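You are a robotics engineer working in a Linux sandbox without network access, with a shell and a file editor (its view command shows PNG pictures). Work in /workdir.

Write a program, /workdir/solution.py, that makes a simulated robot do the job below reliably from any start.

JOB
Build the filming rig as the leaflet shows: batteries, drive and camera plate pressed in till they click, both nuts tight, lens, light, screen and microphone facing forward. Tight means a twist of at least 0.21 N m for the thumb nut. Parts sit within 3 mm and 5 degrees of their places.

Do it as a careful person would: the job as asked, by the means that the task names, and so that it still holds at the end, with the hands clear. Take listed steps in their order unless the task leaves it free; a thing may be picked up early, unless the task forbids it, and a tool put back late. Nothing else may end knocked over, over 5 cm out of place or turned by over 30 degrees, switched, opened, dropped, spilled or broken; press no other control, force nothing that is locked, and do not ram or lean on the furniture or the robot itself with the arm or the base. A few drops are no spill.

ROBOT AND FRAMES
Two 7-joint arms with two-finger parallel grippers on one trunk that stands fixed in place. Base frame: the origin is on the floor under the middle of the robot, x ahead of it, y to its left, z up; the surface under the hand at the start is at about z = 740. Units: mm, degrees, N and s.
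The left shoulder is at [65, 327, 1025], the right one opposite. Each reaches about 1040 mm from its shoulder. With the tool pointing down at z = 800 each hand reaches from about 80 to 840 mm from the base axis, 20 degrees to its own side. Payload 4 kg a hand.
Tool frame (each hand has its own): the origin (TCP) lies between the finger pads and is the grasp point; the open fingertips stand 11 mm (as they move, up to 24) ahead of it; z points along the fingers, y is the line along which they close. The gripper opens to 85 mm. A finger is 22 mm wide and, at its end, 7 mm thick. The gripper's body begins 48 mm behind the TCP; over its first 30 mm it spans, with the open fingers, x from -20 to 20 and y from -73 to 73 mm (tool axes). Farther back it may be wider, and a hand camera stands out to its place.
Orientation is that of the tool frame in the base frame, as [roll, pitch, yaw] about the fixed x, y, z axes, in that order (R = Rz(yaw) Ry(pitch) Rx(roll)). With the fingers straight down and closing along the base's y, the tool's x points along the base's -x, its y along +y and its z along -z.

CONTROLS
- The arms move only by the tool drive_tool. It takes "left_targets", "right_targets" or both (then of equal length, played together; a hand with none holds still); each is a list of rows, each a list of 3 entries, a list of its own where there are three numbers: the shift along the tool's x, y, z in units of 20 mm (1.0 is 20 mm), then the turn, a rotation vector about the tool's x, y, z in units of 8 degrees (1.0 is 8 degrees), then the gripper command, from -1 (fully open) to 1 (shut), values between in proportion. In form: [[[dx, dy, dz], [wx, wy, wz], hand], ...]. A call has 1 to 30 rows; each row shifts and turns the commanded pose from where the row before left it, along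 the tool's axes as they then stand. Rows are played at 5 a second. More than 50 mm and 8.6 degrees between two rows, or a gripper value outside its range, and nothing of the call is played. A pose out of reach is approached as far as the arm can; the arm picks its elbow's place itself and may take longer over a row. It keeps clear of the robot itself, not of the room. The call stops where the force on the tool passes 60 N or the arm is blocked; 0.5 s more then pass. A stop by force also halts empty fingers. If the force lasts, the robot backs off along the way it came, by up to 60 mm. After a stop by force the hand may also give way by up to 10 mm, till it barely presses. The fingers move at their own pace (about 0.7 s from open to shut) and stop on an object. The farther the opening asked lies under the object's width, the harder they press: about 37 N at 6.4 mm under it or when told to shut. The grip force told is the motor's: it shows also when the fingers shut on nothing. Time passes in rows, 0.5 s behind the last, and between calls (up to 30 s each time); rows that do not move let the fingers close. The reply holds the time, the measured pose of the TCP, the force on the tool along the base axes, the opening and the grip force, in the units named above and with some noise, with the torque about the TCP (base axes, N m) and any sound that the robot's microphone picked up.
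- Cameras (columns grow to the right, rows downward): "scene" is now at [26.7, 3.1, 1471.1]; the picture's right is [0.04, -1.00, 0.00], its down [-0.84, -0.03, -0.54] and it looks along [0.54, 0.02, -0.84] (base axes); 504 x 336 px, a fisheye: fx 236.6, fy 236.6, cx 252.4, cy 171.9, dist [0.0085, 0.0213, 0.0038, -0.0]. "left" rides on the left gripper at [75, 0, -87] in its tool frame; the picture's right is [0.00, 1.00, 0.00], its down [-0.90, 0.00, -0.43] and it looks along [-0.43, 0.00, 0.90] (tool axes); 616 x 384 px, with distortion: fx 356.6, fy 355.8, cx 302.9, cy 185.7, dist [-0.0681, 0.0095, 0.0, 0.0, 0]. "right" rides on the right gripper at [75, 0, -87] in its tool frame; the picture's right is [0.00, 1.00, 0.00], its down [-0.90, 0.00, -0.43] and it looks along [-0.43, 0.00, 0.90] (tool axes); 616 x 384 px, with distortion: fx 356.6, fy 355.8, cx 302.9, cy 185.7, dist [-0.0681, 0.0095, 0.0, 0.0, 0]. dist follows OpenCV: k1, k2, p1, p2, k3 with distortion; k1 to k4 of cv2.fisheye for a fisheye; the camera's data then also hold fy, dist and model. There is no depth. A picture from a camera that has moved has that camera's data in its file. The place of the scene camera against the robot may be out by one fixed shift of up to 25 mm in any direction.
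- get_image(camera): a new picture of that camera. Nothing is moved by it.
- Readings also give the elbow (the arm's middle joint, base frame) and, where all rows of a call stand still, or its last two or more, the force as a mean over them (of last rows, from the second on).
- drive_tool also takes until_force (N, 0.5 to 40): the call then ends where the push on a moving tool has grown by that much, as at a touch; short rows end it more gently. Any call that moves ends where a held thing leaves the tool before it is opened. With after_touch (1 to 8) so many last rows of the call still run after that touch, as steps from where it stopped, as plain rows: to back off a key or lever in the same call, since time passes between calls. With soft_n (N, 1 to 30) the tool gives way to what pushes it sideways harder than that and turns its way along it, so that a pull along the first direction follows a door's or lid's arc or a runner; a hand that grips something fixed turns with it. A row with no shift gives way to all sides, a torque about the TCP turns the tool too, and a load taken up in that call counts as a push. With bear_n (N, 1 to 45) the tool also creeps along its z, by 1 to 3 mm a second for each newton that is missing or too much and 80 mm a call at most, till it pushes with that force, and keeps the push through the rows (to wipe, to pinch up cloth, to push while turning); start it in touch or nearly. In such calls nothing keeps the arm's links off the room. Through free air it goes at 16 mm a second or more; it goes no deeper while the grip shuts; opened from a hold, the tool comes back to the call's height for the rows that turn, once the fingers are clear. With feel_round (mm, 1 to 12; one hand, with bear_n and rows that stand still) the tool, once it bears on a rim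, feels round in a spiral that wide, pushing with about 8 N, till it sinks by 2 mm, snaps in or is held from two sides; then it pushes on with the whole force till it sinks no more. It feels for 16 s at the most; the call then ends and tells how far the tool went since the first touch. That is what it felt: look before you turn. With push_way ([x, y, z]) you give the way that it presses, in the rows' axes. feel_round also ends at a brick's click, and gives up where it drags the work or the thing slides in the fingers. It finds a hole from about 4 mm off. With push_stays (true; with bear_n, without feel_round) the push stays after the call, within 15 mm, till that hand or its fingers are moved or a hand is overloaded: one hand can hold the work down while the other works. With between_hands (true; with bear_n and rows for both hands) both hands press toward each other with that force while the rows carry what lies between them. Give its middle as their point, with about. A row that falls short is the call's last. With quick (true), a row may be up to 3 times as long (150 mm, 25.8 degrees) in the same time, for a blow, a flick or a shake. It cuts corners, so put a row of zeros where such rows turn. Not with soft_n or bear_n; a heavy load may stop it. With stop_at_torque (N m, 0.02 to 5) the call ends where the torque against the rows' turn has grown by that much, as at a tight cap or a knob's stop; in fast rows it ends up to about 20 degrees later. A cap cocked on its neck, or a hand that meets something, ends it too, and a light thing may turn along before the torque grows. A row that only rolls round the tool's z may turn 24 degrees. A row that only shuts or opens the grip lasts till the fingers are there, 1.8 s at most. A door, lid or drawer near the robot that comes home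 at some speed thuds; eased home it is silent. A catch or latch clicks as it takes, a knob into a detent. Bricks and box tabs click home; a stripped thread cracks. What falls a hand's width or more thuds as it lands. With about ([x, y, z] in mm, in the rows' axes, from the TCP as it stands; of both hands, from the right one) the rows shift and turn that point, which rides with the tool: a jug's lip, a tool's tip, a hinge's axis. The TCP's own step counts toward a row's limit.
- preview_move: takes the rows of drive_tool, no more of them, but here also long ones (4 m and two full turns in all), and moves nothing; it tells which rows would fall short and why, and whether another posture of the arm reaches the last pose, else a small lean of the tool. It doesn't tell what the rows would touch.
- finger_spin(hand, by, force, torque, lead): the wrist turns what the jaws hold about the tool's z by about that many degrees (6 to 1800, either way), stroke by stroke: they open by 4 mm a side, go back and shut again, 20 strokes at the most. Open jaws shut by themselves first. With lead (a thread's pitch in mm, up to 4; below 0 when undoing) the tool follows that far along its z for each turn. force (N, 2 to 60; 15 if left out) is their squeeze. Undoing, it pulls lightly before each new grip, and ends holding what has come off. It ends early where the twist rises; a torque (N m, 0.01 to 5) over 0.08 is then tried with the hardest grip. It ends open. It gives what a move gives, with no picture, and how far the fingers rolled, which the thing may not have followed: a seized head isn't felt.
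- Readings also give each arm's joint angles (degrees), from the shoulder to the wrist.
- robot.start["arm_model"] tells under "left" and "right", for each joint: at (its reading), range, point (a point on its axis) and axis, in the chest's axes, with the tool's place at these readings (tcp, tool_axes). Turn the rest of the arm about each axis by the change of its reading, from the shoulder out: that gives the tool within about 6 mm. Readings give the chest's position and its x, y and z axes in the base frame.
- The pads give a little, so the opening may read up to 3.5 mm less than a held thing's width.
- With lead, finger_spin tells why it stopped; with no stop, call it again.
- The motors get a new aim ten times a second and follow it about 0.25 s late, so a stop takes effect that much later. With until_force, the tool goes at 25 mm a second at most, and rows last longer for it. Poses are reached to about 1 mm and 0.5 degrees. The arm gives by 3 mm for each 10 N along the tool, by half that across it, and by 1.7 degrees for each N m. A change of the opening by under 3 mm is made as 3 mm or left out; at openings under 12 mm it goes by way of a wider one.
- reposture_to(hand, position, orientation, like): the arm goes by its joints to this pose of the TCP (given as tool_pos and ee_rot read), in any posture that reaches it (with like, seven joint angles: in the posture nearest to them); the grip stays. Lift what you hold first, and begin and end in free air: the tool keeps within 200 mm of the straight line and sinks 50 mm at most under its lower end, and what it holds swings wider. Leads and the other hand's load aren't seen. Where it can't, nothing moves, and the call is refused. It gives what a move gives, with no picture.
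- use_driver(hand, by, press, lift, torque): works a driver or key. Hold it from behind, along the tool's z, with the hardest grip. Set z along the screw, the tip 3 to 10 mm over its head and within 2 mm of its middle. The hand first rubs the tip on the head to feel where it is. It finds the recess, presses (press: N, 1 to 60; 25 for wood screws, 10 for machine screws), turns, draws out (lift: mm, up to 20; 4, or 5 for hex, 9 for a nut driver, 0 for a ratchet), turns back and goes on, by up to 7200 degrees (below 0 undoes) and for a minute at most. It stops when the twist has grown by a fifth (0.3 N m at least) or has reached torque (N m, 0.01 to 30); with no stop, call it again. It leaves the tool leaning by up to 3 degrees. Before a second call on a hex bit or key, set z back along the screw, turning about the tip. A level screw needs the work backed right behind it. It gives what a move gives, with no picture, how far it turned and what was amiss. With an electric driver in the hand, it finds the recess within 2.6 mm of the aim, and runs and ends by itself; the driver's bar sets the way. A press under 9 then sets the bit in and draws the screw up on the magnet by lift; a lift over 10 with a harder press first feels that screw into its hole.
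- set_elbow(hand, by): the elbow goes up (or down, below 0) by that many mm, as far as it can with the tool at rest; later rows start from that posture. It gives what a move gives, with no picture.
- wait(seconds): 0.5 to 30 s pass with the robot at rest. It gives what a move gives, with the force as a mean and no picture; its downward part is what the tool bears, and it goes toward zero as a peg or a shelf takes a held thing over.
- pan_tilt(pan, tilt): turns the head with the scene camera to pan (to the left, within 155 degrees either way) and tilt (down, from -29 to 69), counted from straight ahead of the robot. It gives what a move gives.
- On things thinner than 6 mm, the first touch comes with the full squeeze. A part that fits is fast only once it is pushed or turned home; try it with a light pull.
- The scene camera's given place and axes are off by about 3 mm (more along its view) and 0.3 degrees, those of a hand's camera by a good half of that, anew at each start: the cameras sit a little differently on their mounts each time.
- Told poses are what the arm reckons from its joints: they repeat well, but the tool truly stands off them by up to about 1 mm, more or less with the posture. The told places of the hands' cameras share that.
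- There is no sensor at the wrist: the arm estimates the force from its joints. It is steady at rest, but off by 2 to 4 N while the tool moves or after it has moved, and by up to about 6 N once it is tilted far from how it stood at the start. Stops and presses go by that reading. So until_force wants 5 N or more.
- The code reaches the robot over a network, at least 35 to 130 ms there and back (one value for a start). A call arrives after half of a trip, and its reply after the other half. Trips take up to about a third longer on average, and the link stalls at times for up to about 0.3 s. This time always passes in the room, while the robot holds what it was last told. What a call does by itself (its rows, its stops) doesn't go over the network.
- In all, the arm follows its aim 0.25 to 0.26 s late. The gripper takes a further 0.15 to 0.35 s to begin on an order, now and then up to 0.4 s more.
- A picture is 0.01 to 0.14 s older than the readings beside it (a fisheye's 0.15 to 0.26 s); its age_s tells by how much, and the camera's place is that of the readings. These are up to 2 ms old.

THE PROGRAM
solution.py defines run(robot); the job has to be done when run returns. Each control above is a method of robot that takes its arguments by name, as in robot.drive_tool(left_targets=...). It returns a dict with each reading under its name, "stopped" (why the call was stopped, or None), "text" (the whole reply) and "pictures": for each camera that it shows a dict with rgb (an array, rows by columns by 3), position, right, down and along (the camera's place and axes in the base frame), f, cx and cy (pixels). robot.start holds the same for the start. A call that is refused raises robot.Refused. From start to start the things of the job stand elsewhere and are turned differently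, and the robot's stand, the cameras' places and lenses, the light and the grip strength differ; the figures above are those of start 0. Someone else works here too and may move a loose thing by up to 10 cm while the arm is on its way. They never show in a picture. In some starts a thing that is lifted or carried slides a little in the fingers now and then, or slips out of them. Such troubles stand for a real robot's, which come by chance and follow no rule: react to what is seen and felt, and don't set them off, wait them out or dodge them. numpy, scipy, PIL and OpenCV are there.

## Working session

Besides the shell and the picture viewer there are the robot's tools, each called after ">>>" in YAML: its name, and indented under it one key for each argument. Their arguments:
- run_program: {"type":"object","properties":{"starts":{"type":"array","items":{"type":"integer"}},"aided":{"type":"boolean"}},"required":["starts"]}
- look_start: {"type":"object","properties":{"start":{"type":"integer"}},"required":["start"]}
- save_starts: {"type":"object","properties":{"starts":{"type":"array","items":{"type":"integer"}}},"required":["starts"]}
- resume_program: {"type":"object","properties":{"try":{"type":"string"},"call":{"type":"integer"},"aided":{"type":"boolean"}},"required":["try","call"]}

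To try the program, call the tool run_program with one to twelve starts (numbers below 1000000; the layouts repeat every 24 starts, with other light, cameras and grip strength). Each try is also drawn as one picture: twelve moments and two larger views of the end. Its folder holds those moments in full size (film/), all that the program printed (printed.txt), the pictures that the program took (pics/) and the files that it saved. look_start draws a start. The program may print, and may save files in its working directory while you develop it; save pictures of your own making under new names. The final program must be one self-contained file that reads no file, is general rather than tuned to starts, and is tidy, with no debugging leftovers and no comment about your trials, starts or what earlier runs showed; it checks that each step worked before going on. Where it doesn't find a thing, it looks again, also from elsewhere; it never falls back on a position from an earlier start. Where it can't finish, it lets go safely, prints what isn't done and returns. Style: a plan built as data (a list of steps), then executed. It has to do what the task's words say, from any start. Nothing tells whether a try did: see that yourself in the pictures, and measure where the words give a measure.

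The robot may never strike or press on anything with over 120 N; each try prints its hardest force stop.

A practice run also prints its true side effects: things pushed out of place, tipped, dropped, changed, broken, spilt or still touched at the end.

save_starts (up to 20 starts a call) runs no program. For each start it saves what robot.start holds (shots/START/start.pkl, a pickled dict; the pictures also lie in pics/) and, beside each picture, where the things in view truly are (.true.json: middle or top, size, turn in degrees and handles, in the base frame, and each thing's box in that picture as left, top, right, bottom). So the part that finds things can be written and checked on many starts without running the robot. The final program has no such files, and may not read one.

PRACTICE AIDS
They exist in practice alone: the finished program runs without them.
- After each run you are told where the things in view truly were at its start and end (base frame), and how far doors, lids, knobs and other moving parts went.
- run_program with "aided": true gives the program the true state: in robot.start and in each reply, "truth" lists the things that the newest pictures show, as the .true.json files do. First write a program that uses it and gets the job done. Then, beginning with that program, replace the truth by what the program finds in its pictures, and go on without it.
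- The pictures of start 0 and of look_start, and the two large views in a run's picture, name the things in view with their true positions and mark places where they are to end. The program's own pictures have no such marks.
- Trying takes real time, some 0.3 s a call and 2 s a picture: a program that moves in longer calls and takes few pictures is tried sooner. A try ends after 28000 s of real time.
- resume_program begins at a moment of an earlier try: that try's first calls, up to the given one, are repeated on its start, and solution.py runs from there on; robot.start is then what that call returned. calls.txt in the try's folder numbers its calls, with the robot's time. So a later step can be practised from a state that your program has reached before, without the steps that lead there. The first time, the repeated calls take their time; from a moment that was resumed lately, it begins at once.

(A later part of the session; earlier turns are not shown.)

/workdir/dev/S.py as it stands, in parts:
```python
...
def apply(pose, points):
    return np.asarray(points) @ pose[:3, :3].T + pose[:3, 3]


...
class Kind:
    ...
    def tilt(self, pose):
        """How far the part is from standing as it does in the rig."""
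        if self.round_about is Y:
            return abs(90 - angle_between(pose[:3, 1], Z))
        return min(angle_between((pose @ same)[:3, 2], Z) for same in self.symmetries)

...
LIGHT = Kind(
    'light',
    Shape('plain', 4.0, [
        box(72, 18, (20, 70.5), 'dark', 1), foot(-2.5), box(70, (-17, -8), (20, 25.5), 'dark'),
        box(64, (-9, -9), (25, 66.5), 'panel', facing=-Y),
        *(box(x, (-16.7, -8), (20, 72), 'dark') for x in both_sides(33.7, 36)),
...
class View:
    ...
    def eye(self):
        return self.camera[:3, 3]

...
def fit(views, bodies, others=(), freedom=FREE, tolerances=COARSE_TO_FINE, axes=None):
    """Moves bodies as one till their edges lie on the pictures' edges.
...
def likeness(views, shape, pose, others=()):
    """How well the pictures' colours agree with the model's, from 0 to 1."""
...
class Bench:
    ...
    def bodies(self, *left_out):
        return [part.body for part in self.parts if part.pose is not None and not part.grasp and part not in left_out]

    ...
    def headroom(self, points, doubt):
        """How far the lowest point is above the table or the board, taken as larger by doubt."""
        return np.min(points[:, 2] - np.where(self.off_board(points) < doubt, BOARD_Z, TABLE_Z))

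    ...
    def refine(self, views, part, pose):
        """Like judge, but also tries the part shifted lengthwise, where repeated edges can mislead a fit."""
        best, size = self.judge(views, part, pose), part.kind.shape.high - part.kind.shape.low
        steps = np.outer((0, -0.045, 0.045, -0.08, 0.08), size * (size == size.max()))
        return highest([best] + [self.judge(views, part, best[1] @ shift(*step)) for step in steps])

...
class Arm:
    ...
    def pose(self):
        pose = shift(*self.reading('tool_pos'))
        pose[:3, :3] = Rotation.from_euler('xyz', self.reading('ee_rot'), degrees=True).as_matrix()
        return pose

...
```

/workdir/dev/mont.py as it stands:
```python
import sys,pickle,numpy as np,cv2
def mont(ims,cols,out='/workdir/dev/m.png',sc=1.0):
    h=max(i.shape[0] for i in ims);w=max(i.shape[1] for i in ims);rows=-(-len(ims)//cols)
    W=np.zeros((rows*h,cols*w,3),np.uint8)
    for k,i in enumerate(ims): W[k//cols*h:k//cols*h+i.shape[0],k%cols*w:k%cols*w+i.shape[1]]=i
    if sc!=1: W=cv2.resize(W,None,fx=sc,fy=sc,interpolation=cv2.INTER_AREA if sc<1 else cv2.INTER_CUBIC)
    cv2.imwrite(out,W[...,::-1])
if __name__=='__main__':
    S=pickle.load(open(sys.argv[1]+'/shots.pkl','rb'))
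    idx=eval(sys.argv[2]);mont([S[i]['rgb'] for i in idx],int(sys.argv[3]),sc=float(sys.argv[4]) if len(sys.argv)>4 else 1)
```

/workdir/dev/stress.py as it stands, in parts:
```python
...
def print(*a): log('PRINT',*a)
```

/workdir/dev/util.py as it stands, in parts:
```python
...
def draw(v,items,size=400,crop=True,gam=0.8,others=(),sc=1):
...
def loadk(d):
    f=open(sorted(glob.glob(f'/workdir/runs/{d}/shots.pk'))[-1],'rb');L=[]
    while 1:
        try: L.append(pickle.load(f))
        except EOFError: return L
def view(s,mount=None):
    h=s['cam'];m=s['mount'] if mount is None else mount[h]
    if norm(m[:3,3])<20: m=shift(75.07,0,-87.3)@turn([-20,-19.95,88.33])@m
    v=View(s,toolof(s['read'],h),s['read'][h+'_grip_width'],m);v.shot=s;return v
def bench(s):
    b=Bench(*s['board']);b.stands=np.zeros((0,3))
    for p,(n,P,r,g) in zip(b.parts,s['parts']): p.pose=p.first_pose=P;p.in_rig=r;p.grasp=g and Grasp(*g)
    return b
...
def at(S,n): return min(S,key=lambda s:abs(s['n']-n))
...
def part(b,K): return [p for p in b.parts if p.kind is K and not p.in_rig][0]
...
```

View /workdir/dev/m.png

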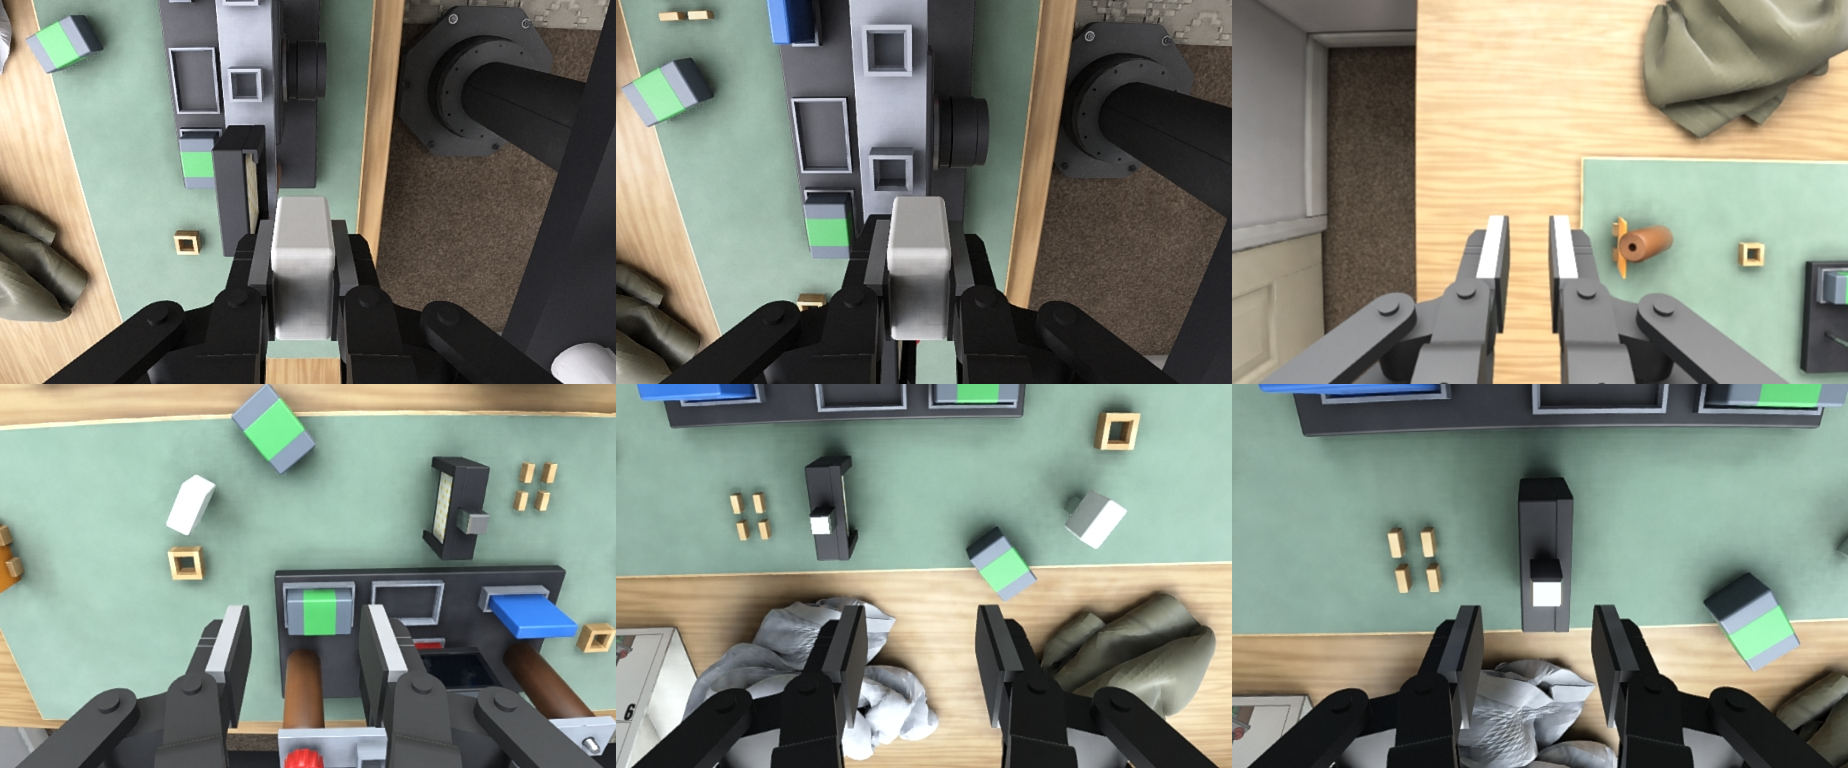

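```bash
cd /workdir/dev; export OMP_NUM_THREADS=1; cat > t.py <<'E'
from util import *
S=loadk('020_start96');V=[view(q) for q in S if 476<q['n']<=493];b=bench(at(S,493));p=part(b,LIGHT);I=[]
for f in (np.eye(4),*LIGHT.flips):
    s,P=b.refine(V,p,p.pose@f);print(round(s,2),apply(P,LIGHT.shape.middle),round(LIGHT.tilt(P)),round(fit(V,[(LIGHT.shape,P)],b.bodies(p))[1],2),round(likeness(V,LIGHT.shape,P,b.bodies(p)),2),round(b.headroom(apply(P,LIGHT.shape.corners),-8),1))
    I+=[draw(v,[(LIGHT.shape,P)],220) for v in V]
mont(I,8)
E
python3 t.py
```

```text
0.39 [ 513.99 -101.43  769.  ] 106 0.48 0.96 -1.2
0.19 [ 524.53 -115.46  763.25] 70 0.3 0.93 -5.0
0.39 [ 524.48 -115.06  765.41] 70 0.48 0.98 -0.3
0.23 [ 513.17 -100.48  768.11] 105 0.29 0.93 -1.2
```

View /workdir/dev/m.png

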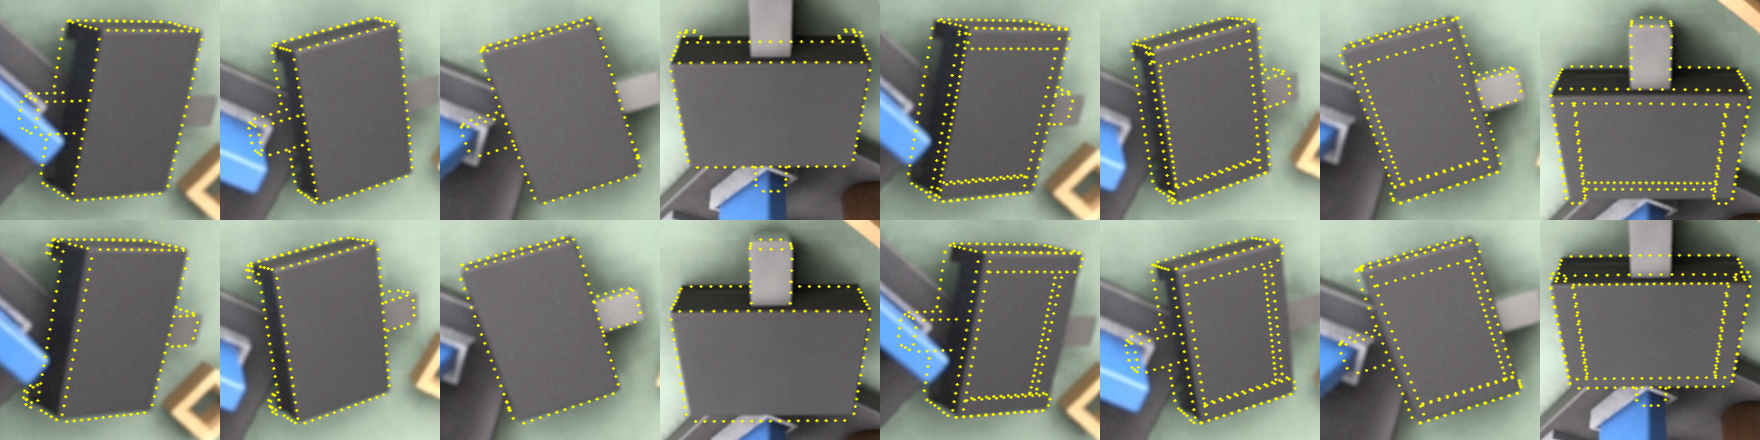

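```bash
cd /workdir; wc -l src/*.py; ls dev; ls runs 2>/dev/null | tail -5; ls
```

```text
  102 src/a_geometry.py
  182 src/b_shapes.py
  261 src/c_parts.py
  272 src/d_sight.py
  220 src/e_find.py
  192 src/f_motion.py
  167 src/g_plan.py
  225 src/h_handle.py
  372 src/i_build.py
 1993 total
S.py
S.sh
build.py
chk.py
col.py
dims.py
dry.py
e1.py
ed.py
face.py
flip.py
force_measure.py
lib0.py
lw.py
m.png
m2.png
mic_test.py
mkheld.py
mkresume.py
mock.py
mont.py
only_survey.py
resume.py
sl.py
slips.py
spy.py
stress.py
t.py
t1.py
t2.py
t3.py
tab.py
tf.py
tfind.py
theld.py
tl.py
torque_test.py
util.py
x1.py
020_start107
020_start96
020_start97
020_start98
020_start99
dev
pics
runs
shots
solution.py
src
start0
```

```bash
cd /workdir; cat src/f_motion.py src/g_plan.py
```

```text
# ------------------------------------------------------------------------------ motion

UPPER_ARM, FOREARM, WRIST_TO_TCP = 420.8, 314.4, 309.5
SIDES = {'left': 1, 'right': -1}
WIDE_OPEN = 85.0
TOUCH = 7.0


def shoulder(hand):
    return np.array([60.0, 330.0 * SIDES[hand], 1025.0])


def to_wrist(hand, tool):
    return tool[:3, 3] - WRIST_TO_TCP * tool[:3, 2] - shoulder(hand)


def posture(hand, tool):
    """The joint angles that reach a tool pose with the elbow at its highest."""
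    wrist = to_wrist(hand, tool)
    stretch, bearing, side = norm(wrist), heading(wrist), SIDES[hand]
    cosines = [(UPPER_ARM ** 2 + stretch ** 2 - FOREARM ** 2) / (2 * UPPER_ARM * stretch),
               (stretch ** 2 - UPPER_ARM ** 2 - FOREARM ** 2) / (2 * UPPER_ARM * FOREARM)]
    rise, bend = np.degrees(np.arccos(np.clip(cosines, -1, 1)))
    pitch = np.degrees(np.arccos(wrist[2] / stretch)) - rise
    rest = turn(-(pitch + bend) * Y) @ turn(-bearing * Z) @ tool
    twist, nod, roll = heading(rest[:, 2]), np.degrees(np.arccos(np.clip(rest[2, 2], -1, 1))), -heading(rest[2])
    return np.array([-side * bearing, pitch, 0.0, bend, side * twist, nod, side * roll])


def strain(hand, tool):
    """How awkward a tool pose is for the arm; infinite where it is out of reach."""
    joints, stretch = posture(hand, tool), norm(to_wrist(hand, tool))
    spare = np.array([(stretch - 250) / 3, (728 - stretch) / 2, 72 - joints[0], 120 + joints[0], 120 - abs(joints[4]),
                      113 - joints[5], joints[5] - 4, 165 - abs(joints[6])])
    return np.inf if spare.min() < 0 else 30 * np.sum(np.exp(-spare / 7))


def spare_roll(hand, joints):
    """How far the wrist can still roll clockwise."""
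    return 155 - SIDES[hand] * joints[6]


def within_reach(hand, tool):
    """The tool pose, moved level toward the shoulder as far as it has to be."""
    wrist = to_wrist(hand, tool)
    outward = wrist * [1, 1, 0]
    excess = norm(outward) - np.sqrt(max(715 ** 2 - wrist[2] ** 2, 0))
    return shift(*(-max(excess, 0) * unit(outward))) @ tool


def about_wrist(tool, vector):
    return nudge(np.append(0 * Z, vector), apply(tool, -WRIST_TO_TCP * Z)) @ tool


def righted(tool, share=1.0):
    return about_wrist(tool, share * swing(tool[:3, 2], -Z))


def eased(hand, tool, inward=0.0):
    """The tool pose drawn inward and within reach, and turned upright about the wrist as far as it has to be."""
    tool = within_reach(hand, shift(*(-inward * unit(to_wrist(hand, tool) * [1, 1, 0]))) @ tool)
    poses = (righted(tool, share) for share in np.linspace(0, 1, 9))
    return next((pose for pose in poses if strain(hand, pose) < np.inf), tool)


class Arm:
    """One arm with its gripper, its camera and its load. aim is the pose that the rows have commanded."""

    def __init__(self, robot, hand):
        self.robot, self.hand, self.reply = robot, hand, robot.start
        self.aim, self.opening = self.pose, min(self.width, WIDE_OPEN)
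        self.load, self.clicked = None, False
        picture, camera = robot.start['pictures'][hand], np.eye(4)
        camera[:3] = np.column_stack([picture[key] for key in ('right', 'down', 'along', 'position')])
        self.mount = inverse(self.pose) @ placed(camera[:3, 3], turn(turn_of(camera)))
        self.parking = shift(380, 520 * SIDES[hand], 1200) @ pointing_down(90 * SIDES[hand])

    def reading(self, name):
        return np.array(self.reply[f'{self.hand}_{name}'], float)

    @property
    def pose(self):
        pose = shift(*self.reading('tool_pos'))
        pose[:3, :3] = Rotation.from_euler('xyz', self.reading('ee_rot'), degrees=True).as_matrix()
        return pose

    @property
    def width(self):
        return float(self.reading('grip_width'))

    def holds(self, width):
        return max(1.5, width - 4.5) < self.width < width + 3

    def command(self, control, **arguments):
        """Calls one of the robot's controls; tells whether it ran without a stop."""
        try:
            self.reply = getattr(self.robot, control)(**arguments)
        except self.robot.Refused as refusal:
            raise Setback(f'{control} was refused: {refusal}') from refusal
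        self.aim = self.pose
        self.clicked |= bool(re.search('heard:.*(snap|click)', self.reply['text']))
        return not self.reply['stopped']

    def row(self, move=np.eye(4)):
        return [(move[:3, 3] / 20).tolist(), (turn_of(move) / 8).tolist(), 1 - 2 * self.opening / WIDE_OPEN]

    def play(self, rows, **options):
        return all(self.command('drive_tool', **{f'{self.hand}_targets': rows[first:first + 30]}, **options)
                   for first in range(0, len(rows), 30))

    def line(self, *goals, stride=40.0, **options):
        """Moves straight through poses, by stride mm a row; tells whether nothing stopped it."""
        poses = [self.aim]
        for goal in goals:
            start = poses[-1]
            way, twist = goal[:3, 3] - start[:3, 3], turn_of(inverse(start) @ goal)
            count = int(max(norm(way) / stride, norm(twist) / min(stride, 8))) + 1
            poses += [shift(*(k / count * way)) @ start @ turn(k / count * twist) for k in range(1, count + 1)]
        arrived = self.play([self.row(inverse(a) @ b) for a, b in zip(poses, poses[1:])], **options)
        if arrived:
            self.aim = goals[-1]
        return arrived

    def move(self, *goals, **options):
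        """Like line, where nothing should be in the way. It makes up for what an earlier push left over."""
        for _ in range(2):
            if not self.line(*goals, **options):
                raise Setback(self.reply['stopped'])
            if close_to(self.pose, self.aim, 4, 3):
                return
            self.aim, goals = self.pose, goals[-1:]
        if not close_to(self.pose, goals[-1], 15, 5):
            raise Setback(f'the {self.hand} arm fell short')

    def settle(self, goal):
        """Moves to a near pose and takes out what the joints' friction leaves over."""
        self.move(goal)
        for _ in range(2):
            if not close_to(self.pose, goal, 0.6, 0.3):
                miss = inverse(self.pose) @ goal
                self.move(self.aim @ shift(*(0.6 * miss[:3, 3])) @ turn(0.8 * turn_of(miss)))
                self.aim = goal

    def reposture(self, goal, bound_for):
        """Moves by the joints, if there is a way, ending with the elbow up and the wrist ready for a later pose."""
        joints = [*posture(self.hand, goal)[:6].tolist(), float(posture(self.hand, bound_for)[6])]
        orientation = Rotation.from_matrix(goal[:3, :3]).as_euler('xyz', degrees=True)
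        try:
            arrived = self.command('reposture_to', hand=self.hand, position=goal[:3, 3].tolist(),
                                   orientation=orientation.tolist(), like=joints)
        except Setback:
            return False
        if not arrived:
            raise Setback(self.reply['stopped'])
        self.aim = goal
        return True

    def swing_to(self, goal, bound_for=None):
        """Moves through free air by the joints, if need be between easier poses, or else straight."""
        for _ in range(2):
            for stage in (goal, eased(self.hand, goal, 50), eased(self.hand, goal, 120), righted(goal)):
                if self.reposture(stage, stage if bound_for is None else bound_for):
                    if stage is not goal:
                        self.move(goal)
                    return
            self.move(eased(self.hand, righted(self.aim), (norm(to_wrist(self.hand, self.aim)) - 520) / 2))
        self.move(righted(goal), goal)

    def bear_down(self, force, way=0 * X, **options):
        """Presses straight down, and keeps pressing along a level way if one is given."""
        count = max(4, round(norm(way) / 2))
        row = self.row(shift(*(way @ self.aim[:3, :3] / count)))
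        self.play([row] * count, bear_n=force, push_way=(-self.aim[2, :3]).tolist(), **options)

    def spin(self, degrees, torque, lead):
        """Turns a nut in strokes. Returns how far the fingers rolled, and whether the twist rose to torque."""
        self.command('finger_spin', hand=self.hand, by=degrees, force=20, torque=torque, lead=lead)
        self.opening, stop = self.width, self.reply['stopped'] or ''
        if stop and 'twist' not in stop:
            raise Setback(stop)
        return self.reply['fingers rolled'], 'rose to the torque' in stop

    def set_opening(self, opening):
        self.opening = float(np.clip(opening, 0, WIDE_OPEN))
        self.play([self.row()] * 2)

    def look(self):
        self.line(self.aim)
        picture = self.robot.get_image(camera=self.hand)['pictures'][self.hand]
        return View(picture, self.pose, self.width, self.mount)


# ---------------------------------------------------------------------- grasp planning

STEEPEST_LEAN = 95.0
PICK_PLAY, PLACE_PLAY = (16, 9), (9,)


@dataclass
class Reach:
    """A tool pose at which the fingers open or shut, and how wide they may open there."""
    cost: float = np.inf
    tool: np.ndarray = None
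    opening: float = None


@dataclass
class Target:
    """Poses, each with a cost, at any of which a part may be.

    The tool comes straight down from rise above, leans no more than lean, and is then to roll clockwise by roll.
    """
    poses: list
    costs: list
    rise: float = 30.0
    lean: float = STEEPEST_LEAN
    plays: tuple = PLACE_PLAY
    roll: float = 0.0


@dataclass
class Transfer:
    """A way to take a part such that the same hand can put it at a target."""
    cost: float = np.inf
    part: Part = None
    hand: str = None
    grasp: Grasp = None
    pick: Reach = None


def cheapest(options):
    return min(options, key=lambda option: option.cost)


class Planner:
    """Chooses the hand, the grasp and the tool poses for moving one part."""

    def __init__(self, bench, part):
        self.bench, self.part, self.kind = bench, part, part.kind
        self.obstacles = np.vstack([bench.stands, *(apply(pose, shape.points) for shape, pose in bench.bodies(part))])

    def crowding(self, tool, width, opening):
        """What it costs that the hand comes near things at a tool pose and on the way up from it."""
        shut, spread = hand_shape(round(width)), hand_shape(round(opening))
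        corners = apply(tool, np.vstack([*shut.hulls[:2], *spread.hulls]))
        floor = self.bench.headroom(corners, 4)
        if floor < 0.3 or corners[:, 0].min() < 110:
            return np.inf
        near = self.obstacles[np.all((self.obstacles > corners.min(axis=0) - 12)
                                     & (self.obstacles < corners.max(axis=0) + 12), axis=1)]
        gap = min(shape.distance(apply(inverse(tool), near - height * Z)).min(initial=12)
                  for shape, height in ((shut, 0), (spread, 0), (spread, 30), (spread, 70)))
        if gap < 0.5:
            return np.inf
        behind_board = apply(inverse(self.bench.board), corners[corners[:, 2] < 1080])[:, 0].max() - self.bench.half[0]
        return 40 * np.exp(-gap / 2.5) + 15 * np.exp(-floor) + (max(behind_board, 0) / 9) ** 2

    def candidates(self, target, grasp):
        """The (cost, tool pose) pairs that bring the part to a target, the most upright first."""
        tools = (np.array(target.poses)[:, None] @ self.kind.equivalents @ grasp.tool).reshape(-1, 4, 4)
        leans = np.degrees(np.arccos(np.clip(-tools[:, 2, 2], -1, 1)))
        costs = np.repeat(target.costs, len(self.kind.equivalents)) + leans ** 2 / 60 + leans / 4
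        costs += 60 * np.maximum(-tools[:, 2, 0] - 0.2, 0)
        return [(costs[k], tools[k]) for k in np.argsort(costs) if leans[k] < target.lean]

    def reach(self, hand, target, grasp, limit=np.inf):
        """The cheapest way, under a limit, for a hand to have the part at a target in this grasp."""
        best = Reach(limit)
        for cost, tool in self.candidates(target, grasp):
            if cost >= best.cost:
                break
            cost += max(strain(hand, tool), strain(hand, shift(z=target.rise) @ tool))
            cost += target.roll and max(target.roll - spare_roll(hand, posture(hand, tool)), 0) / 5
            for rank, play in enumerate(target.plays):
                if cost + 12 * rank < best.cost:
                    opening = min(max(grasp.width + play, 15), WIDE_OPEN)
                    total = cost + 12 * rank + self.crowding(tool, grasp.width, opening)
                    best = cheapest([best, Reach(total, tool, opening)])
        return best if best.tool is not None else Reach()

    def transfer(self, start, target, grasps=None):
        """The cheapest way to take the part at one pose and put it at a target."""
        source, best, promising = Target([start], [0], plays=PICK_PLAY), Transfer(), []
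        for grasp in grasps or self.kind.grasps:
            picks = self.candidates(source, grasp)
            places = picks and self.candidates(target, grasp)
            if places:
                promising.append((grasp.cost + picks[0][0] + places[0][0], grasp))
        for least, grasp in sorted(promising, key=lambda pair: pair[0]):
            if least >= best.cost:
                break
            for hand in SIDES:
                pick = self.reach(hand, source, grasp, best.cost - grasp.cost)
                if pick.tool is not None:
                    place = self.reach(hand, target, grasp, best.cost - grasp.cost - pick.cost)
                    best = cheapest([best, Transfer(grasp.cost + pick.cost + place.cost, self.part, hand, grasp, pick)])
        return best

    def free_spots(self):
        """A few (cost, place) pairs on the board that have room and that both hands reach, if they can."""
        bench, room = self.bench, norm((self.kind.shape.high - self.kind.shape.low)[:2]) / 2
        grid = itertools.product(spaced(bench.half[0] - 35, 25), spaced(bench.half[1] - 35, 25), [0])
        rated, spots = [], []
        for spot in apply(bench.board, list(grid)):
            clear = min(norm(self.obstacles[:, :2] - spot[:2]).min(), 15 - bench.off_board(spot)) - min(room, 60)
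            easier, harder = sorted(strain(hand, shift(*(spot + 90 * Z)) @ pointing_down(0)) for hand in SIDES)
            rated.append((min(easier, 80) + min(harder, 10) + 30 * np.exp(-clear / 20), spot))
        for cost, spot in sorted(rated, key=lambda pair: pair[0]):
            if len(spots) < 6 and all(norm(spot - other) > 70 for _, other in spots):
                spots.append((cost, spot))
        return spots

    def any_spot(self, hand):
        """An upright tool pose that holds the part just over a free spot, however it is turned."""
        depth = max(apply(inverse(self.part.grasp.tool), self.kind.shape.corners)[:, 2].max(), fingertip(0)) + 2
        tools = [(cost, placed(spot + depth * Z, pointing_down(heading(spot - shoulder(hand)))))
                 for cost, spot in self.free_spots()]
        return min(tools, key=lambda pair: pair[0] + strain(hand, pair[1]))[1]

    def way_out(self):
        """The short level shift that takes the part farthest from other things and from the board's edge."""
        part, shape = self.part, self.kind.shape
        middle = apply(part.pose, shape.middle)
        near = self.obstacles[norm((self.obstacles - middle)[:, :2]) < shape.radius + 90]

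        def room(way):
            gaps = [shape.distance(apply(inverse(part.pose), near - share * way)).min(initial=30) for share in (0.25, 0.5, 1)]
            overhead = norm((near[near[:, 2] > BOARD_Z + 50] - middle - way)[:, :2]).min(initial=90)
            return 2 * min(gaps) + gaps[-1] + overhead / 2 - max(self.bench.off_board(middle + way), -60)

        return max((45 * turn(angle * Z)[:3, 0] for angle in range(0, 360, 15)), key=room)

    def has_room(self, pose):
        shape = self.kind.shape
        near = self.obstacles[norm(self.obstacles - apply(pose, shape.middle)) < shape.radius + 70]
        gap = min(shape.distance(apply(inverse(pose), near - height * Z)).min(initial=9) for height in (0, 20, 40, 60))
        return gap > 6 and self.bench.off_board(apply(pose, shape.corners)).max() < 0

    def stopover(self, seat=None):
        """Where to set the part down, each pose with what it would cost to take it from there to a seat."""
        kind, poses, costs = self.kind, [], []
        if kind is FILTER:
            poses, costs = [self.part.first_pose], [0]
        grasps = [grasp for grasp in kind.grasps
                  if seat and any(self.reach(hand, seat, grasp).cost < np.inf for hand in SIDES)]
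        firm = [rest for rest in kind.rests[kind is FILTER:] if np.abs(rest[2, :3]).max() > 0.998
                or np.max((rest @ kind.equivalents)[:, 2, :3] @ self.part.pose[2, :3]) > 0.99]
        for (cost, spot), rest, yaw in itertools.product(self.free_spots(), firm, range(0, 360, 45)):
            lying = turn(yaw * Z) @ rest @ shift(*-kind.shape.middle)
            pose = shift(*(spot - apply(lying, kind.shape.corners)[:, 2].min() * Z)) @ lying
            if self.has_room(pose) and not any(close_to(kind.nearest(pose, other), other, 1, 1) for other in poses[-8:]):
                onward = self.transfer(pose, seat, grasps).cost if grasps else np.inf
                poses.append(pose)
                costs.append(cost + min(onward, 250 + 3 * kind.tilt(pose) + random.uniform(0, 60)))
        if not poses:
            raise Setback(f'there is no room to set the {kind.name} down')
        return Target(poses, costs)
```

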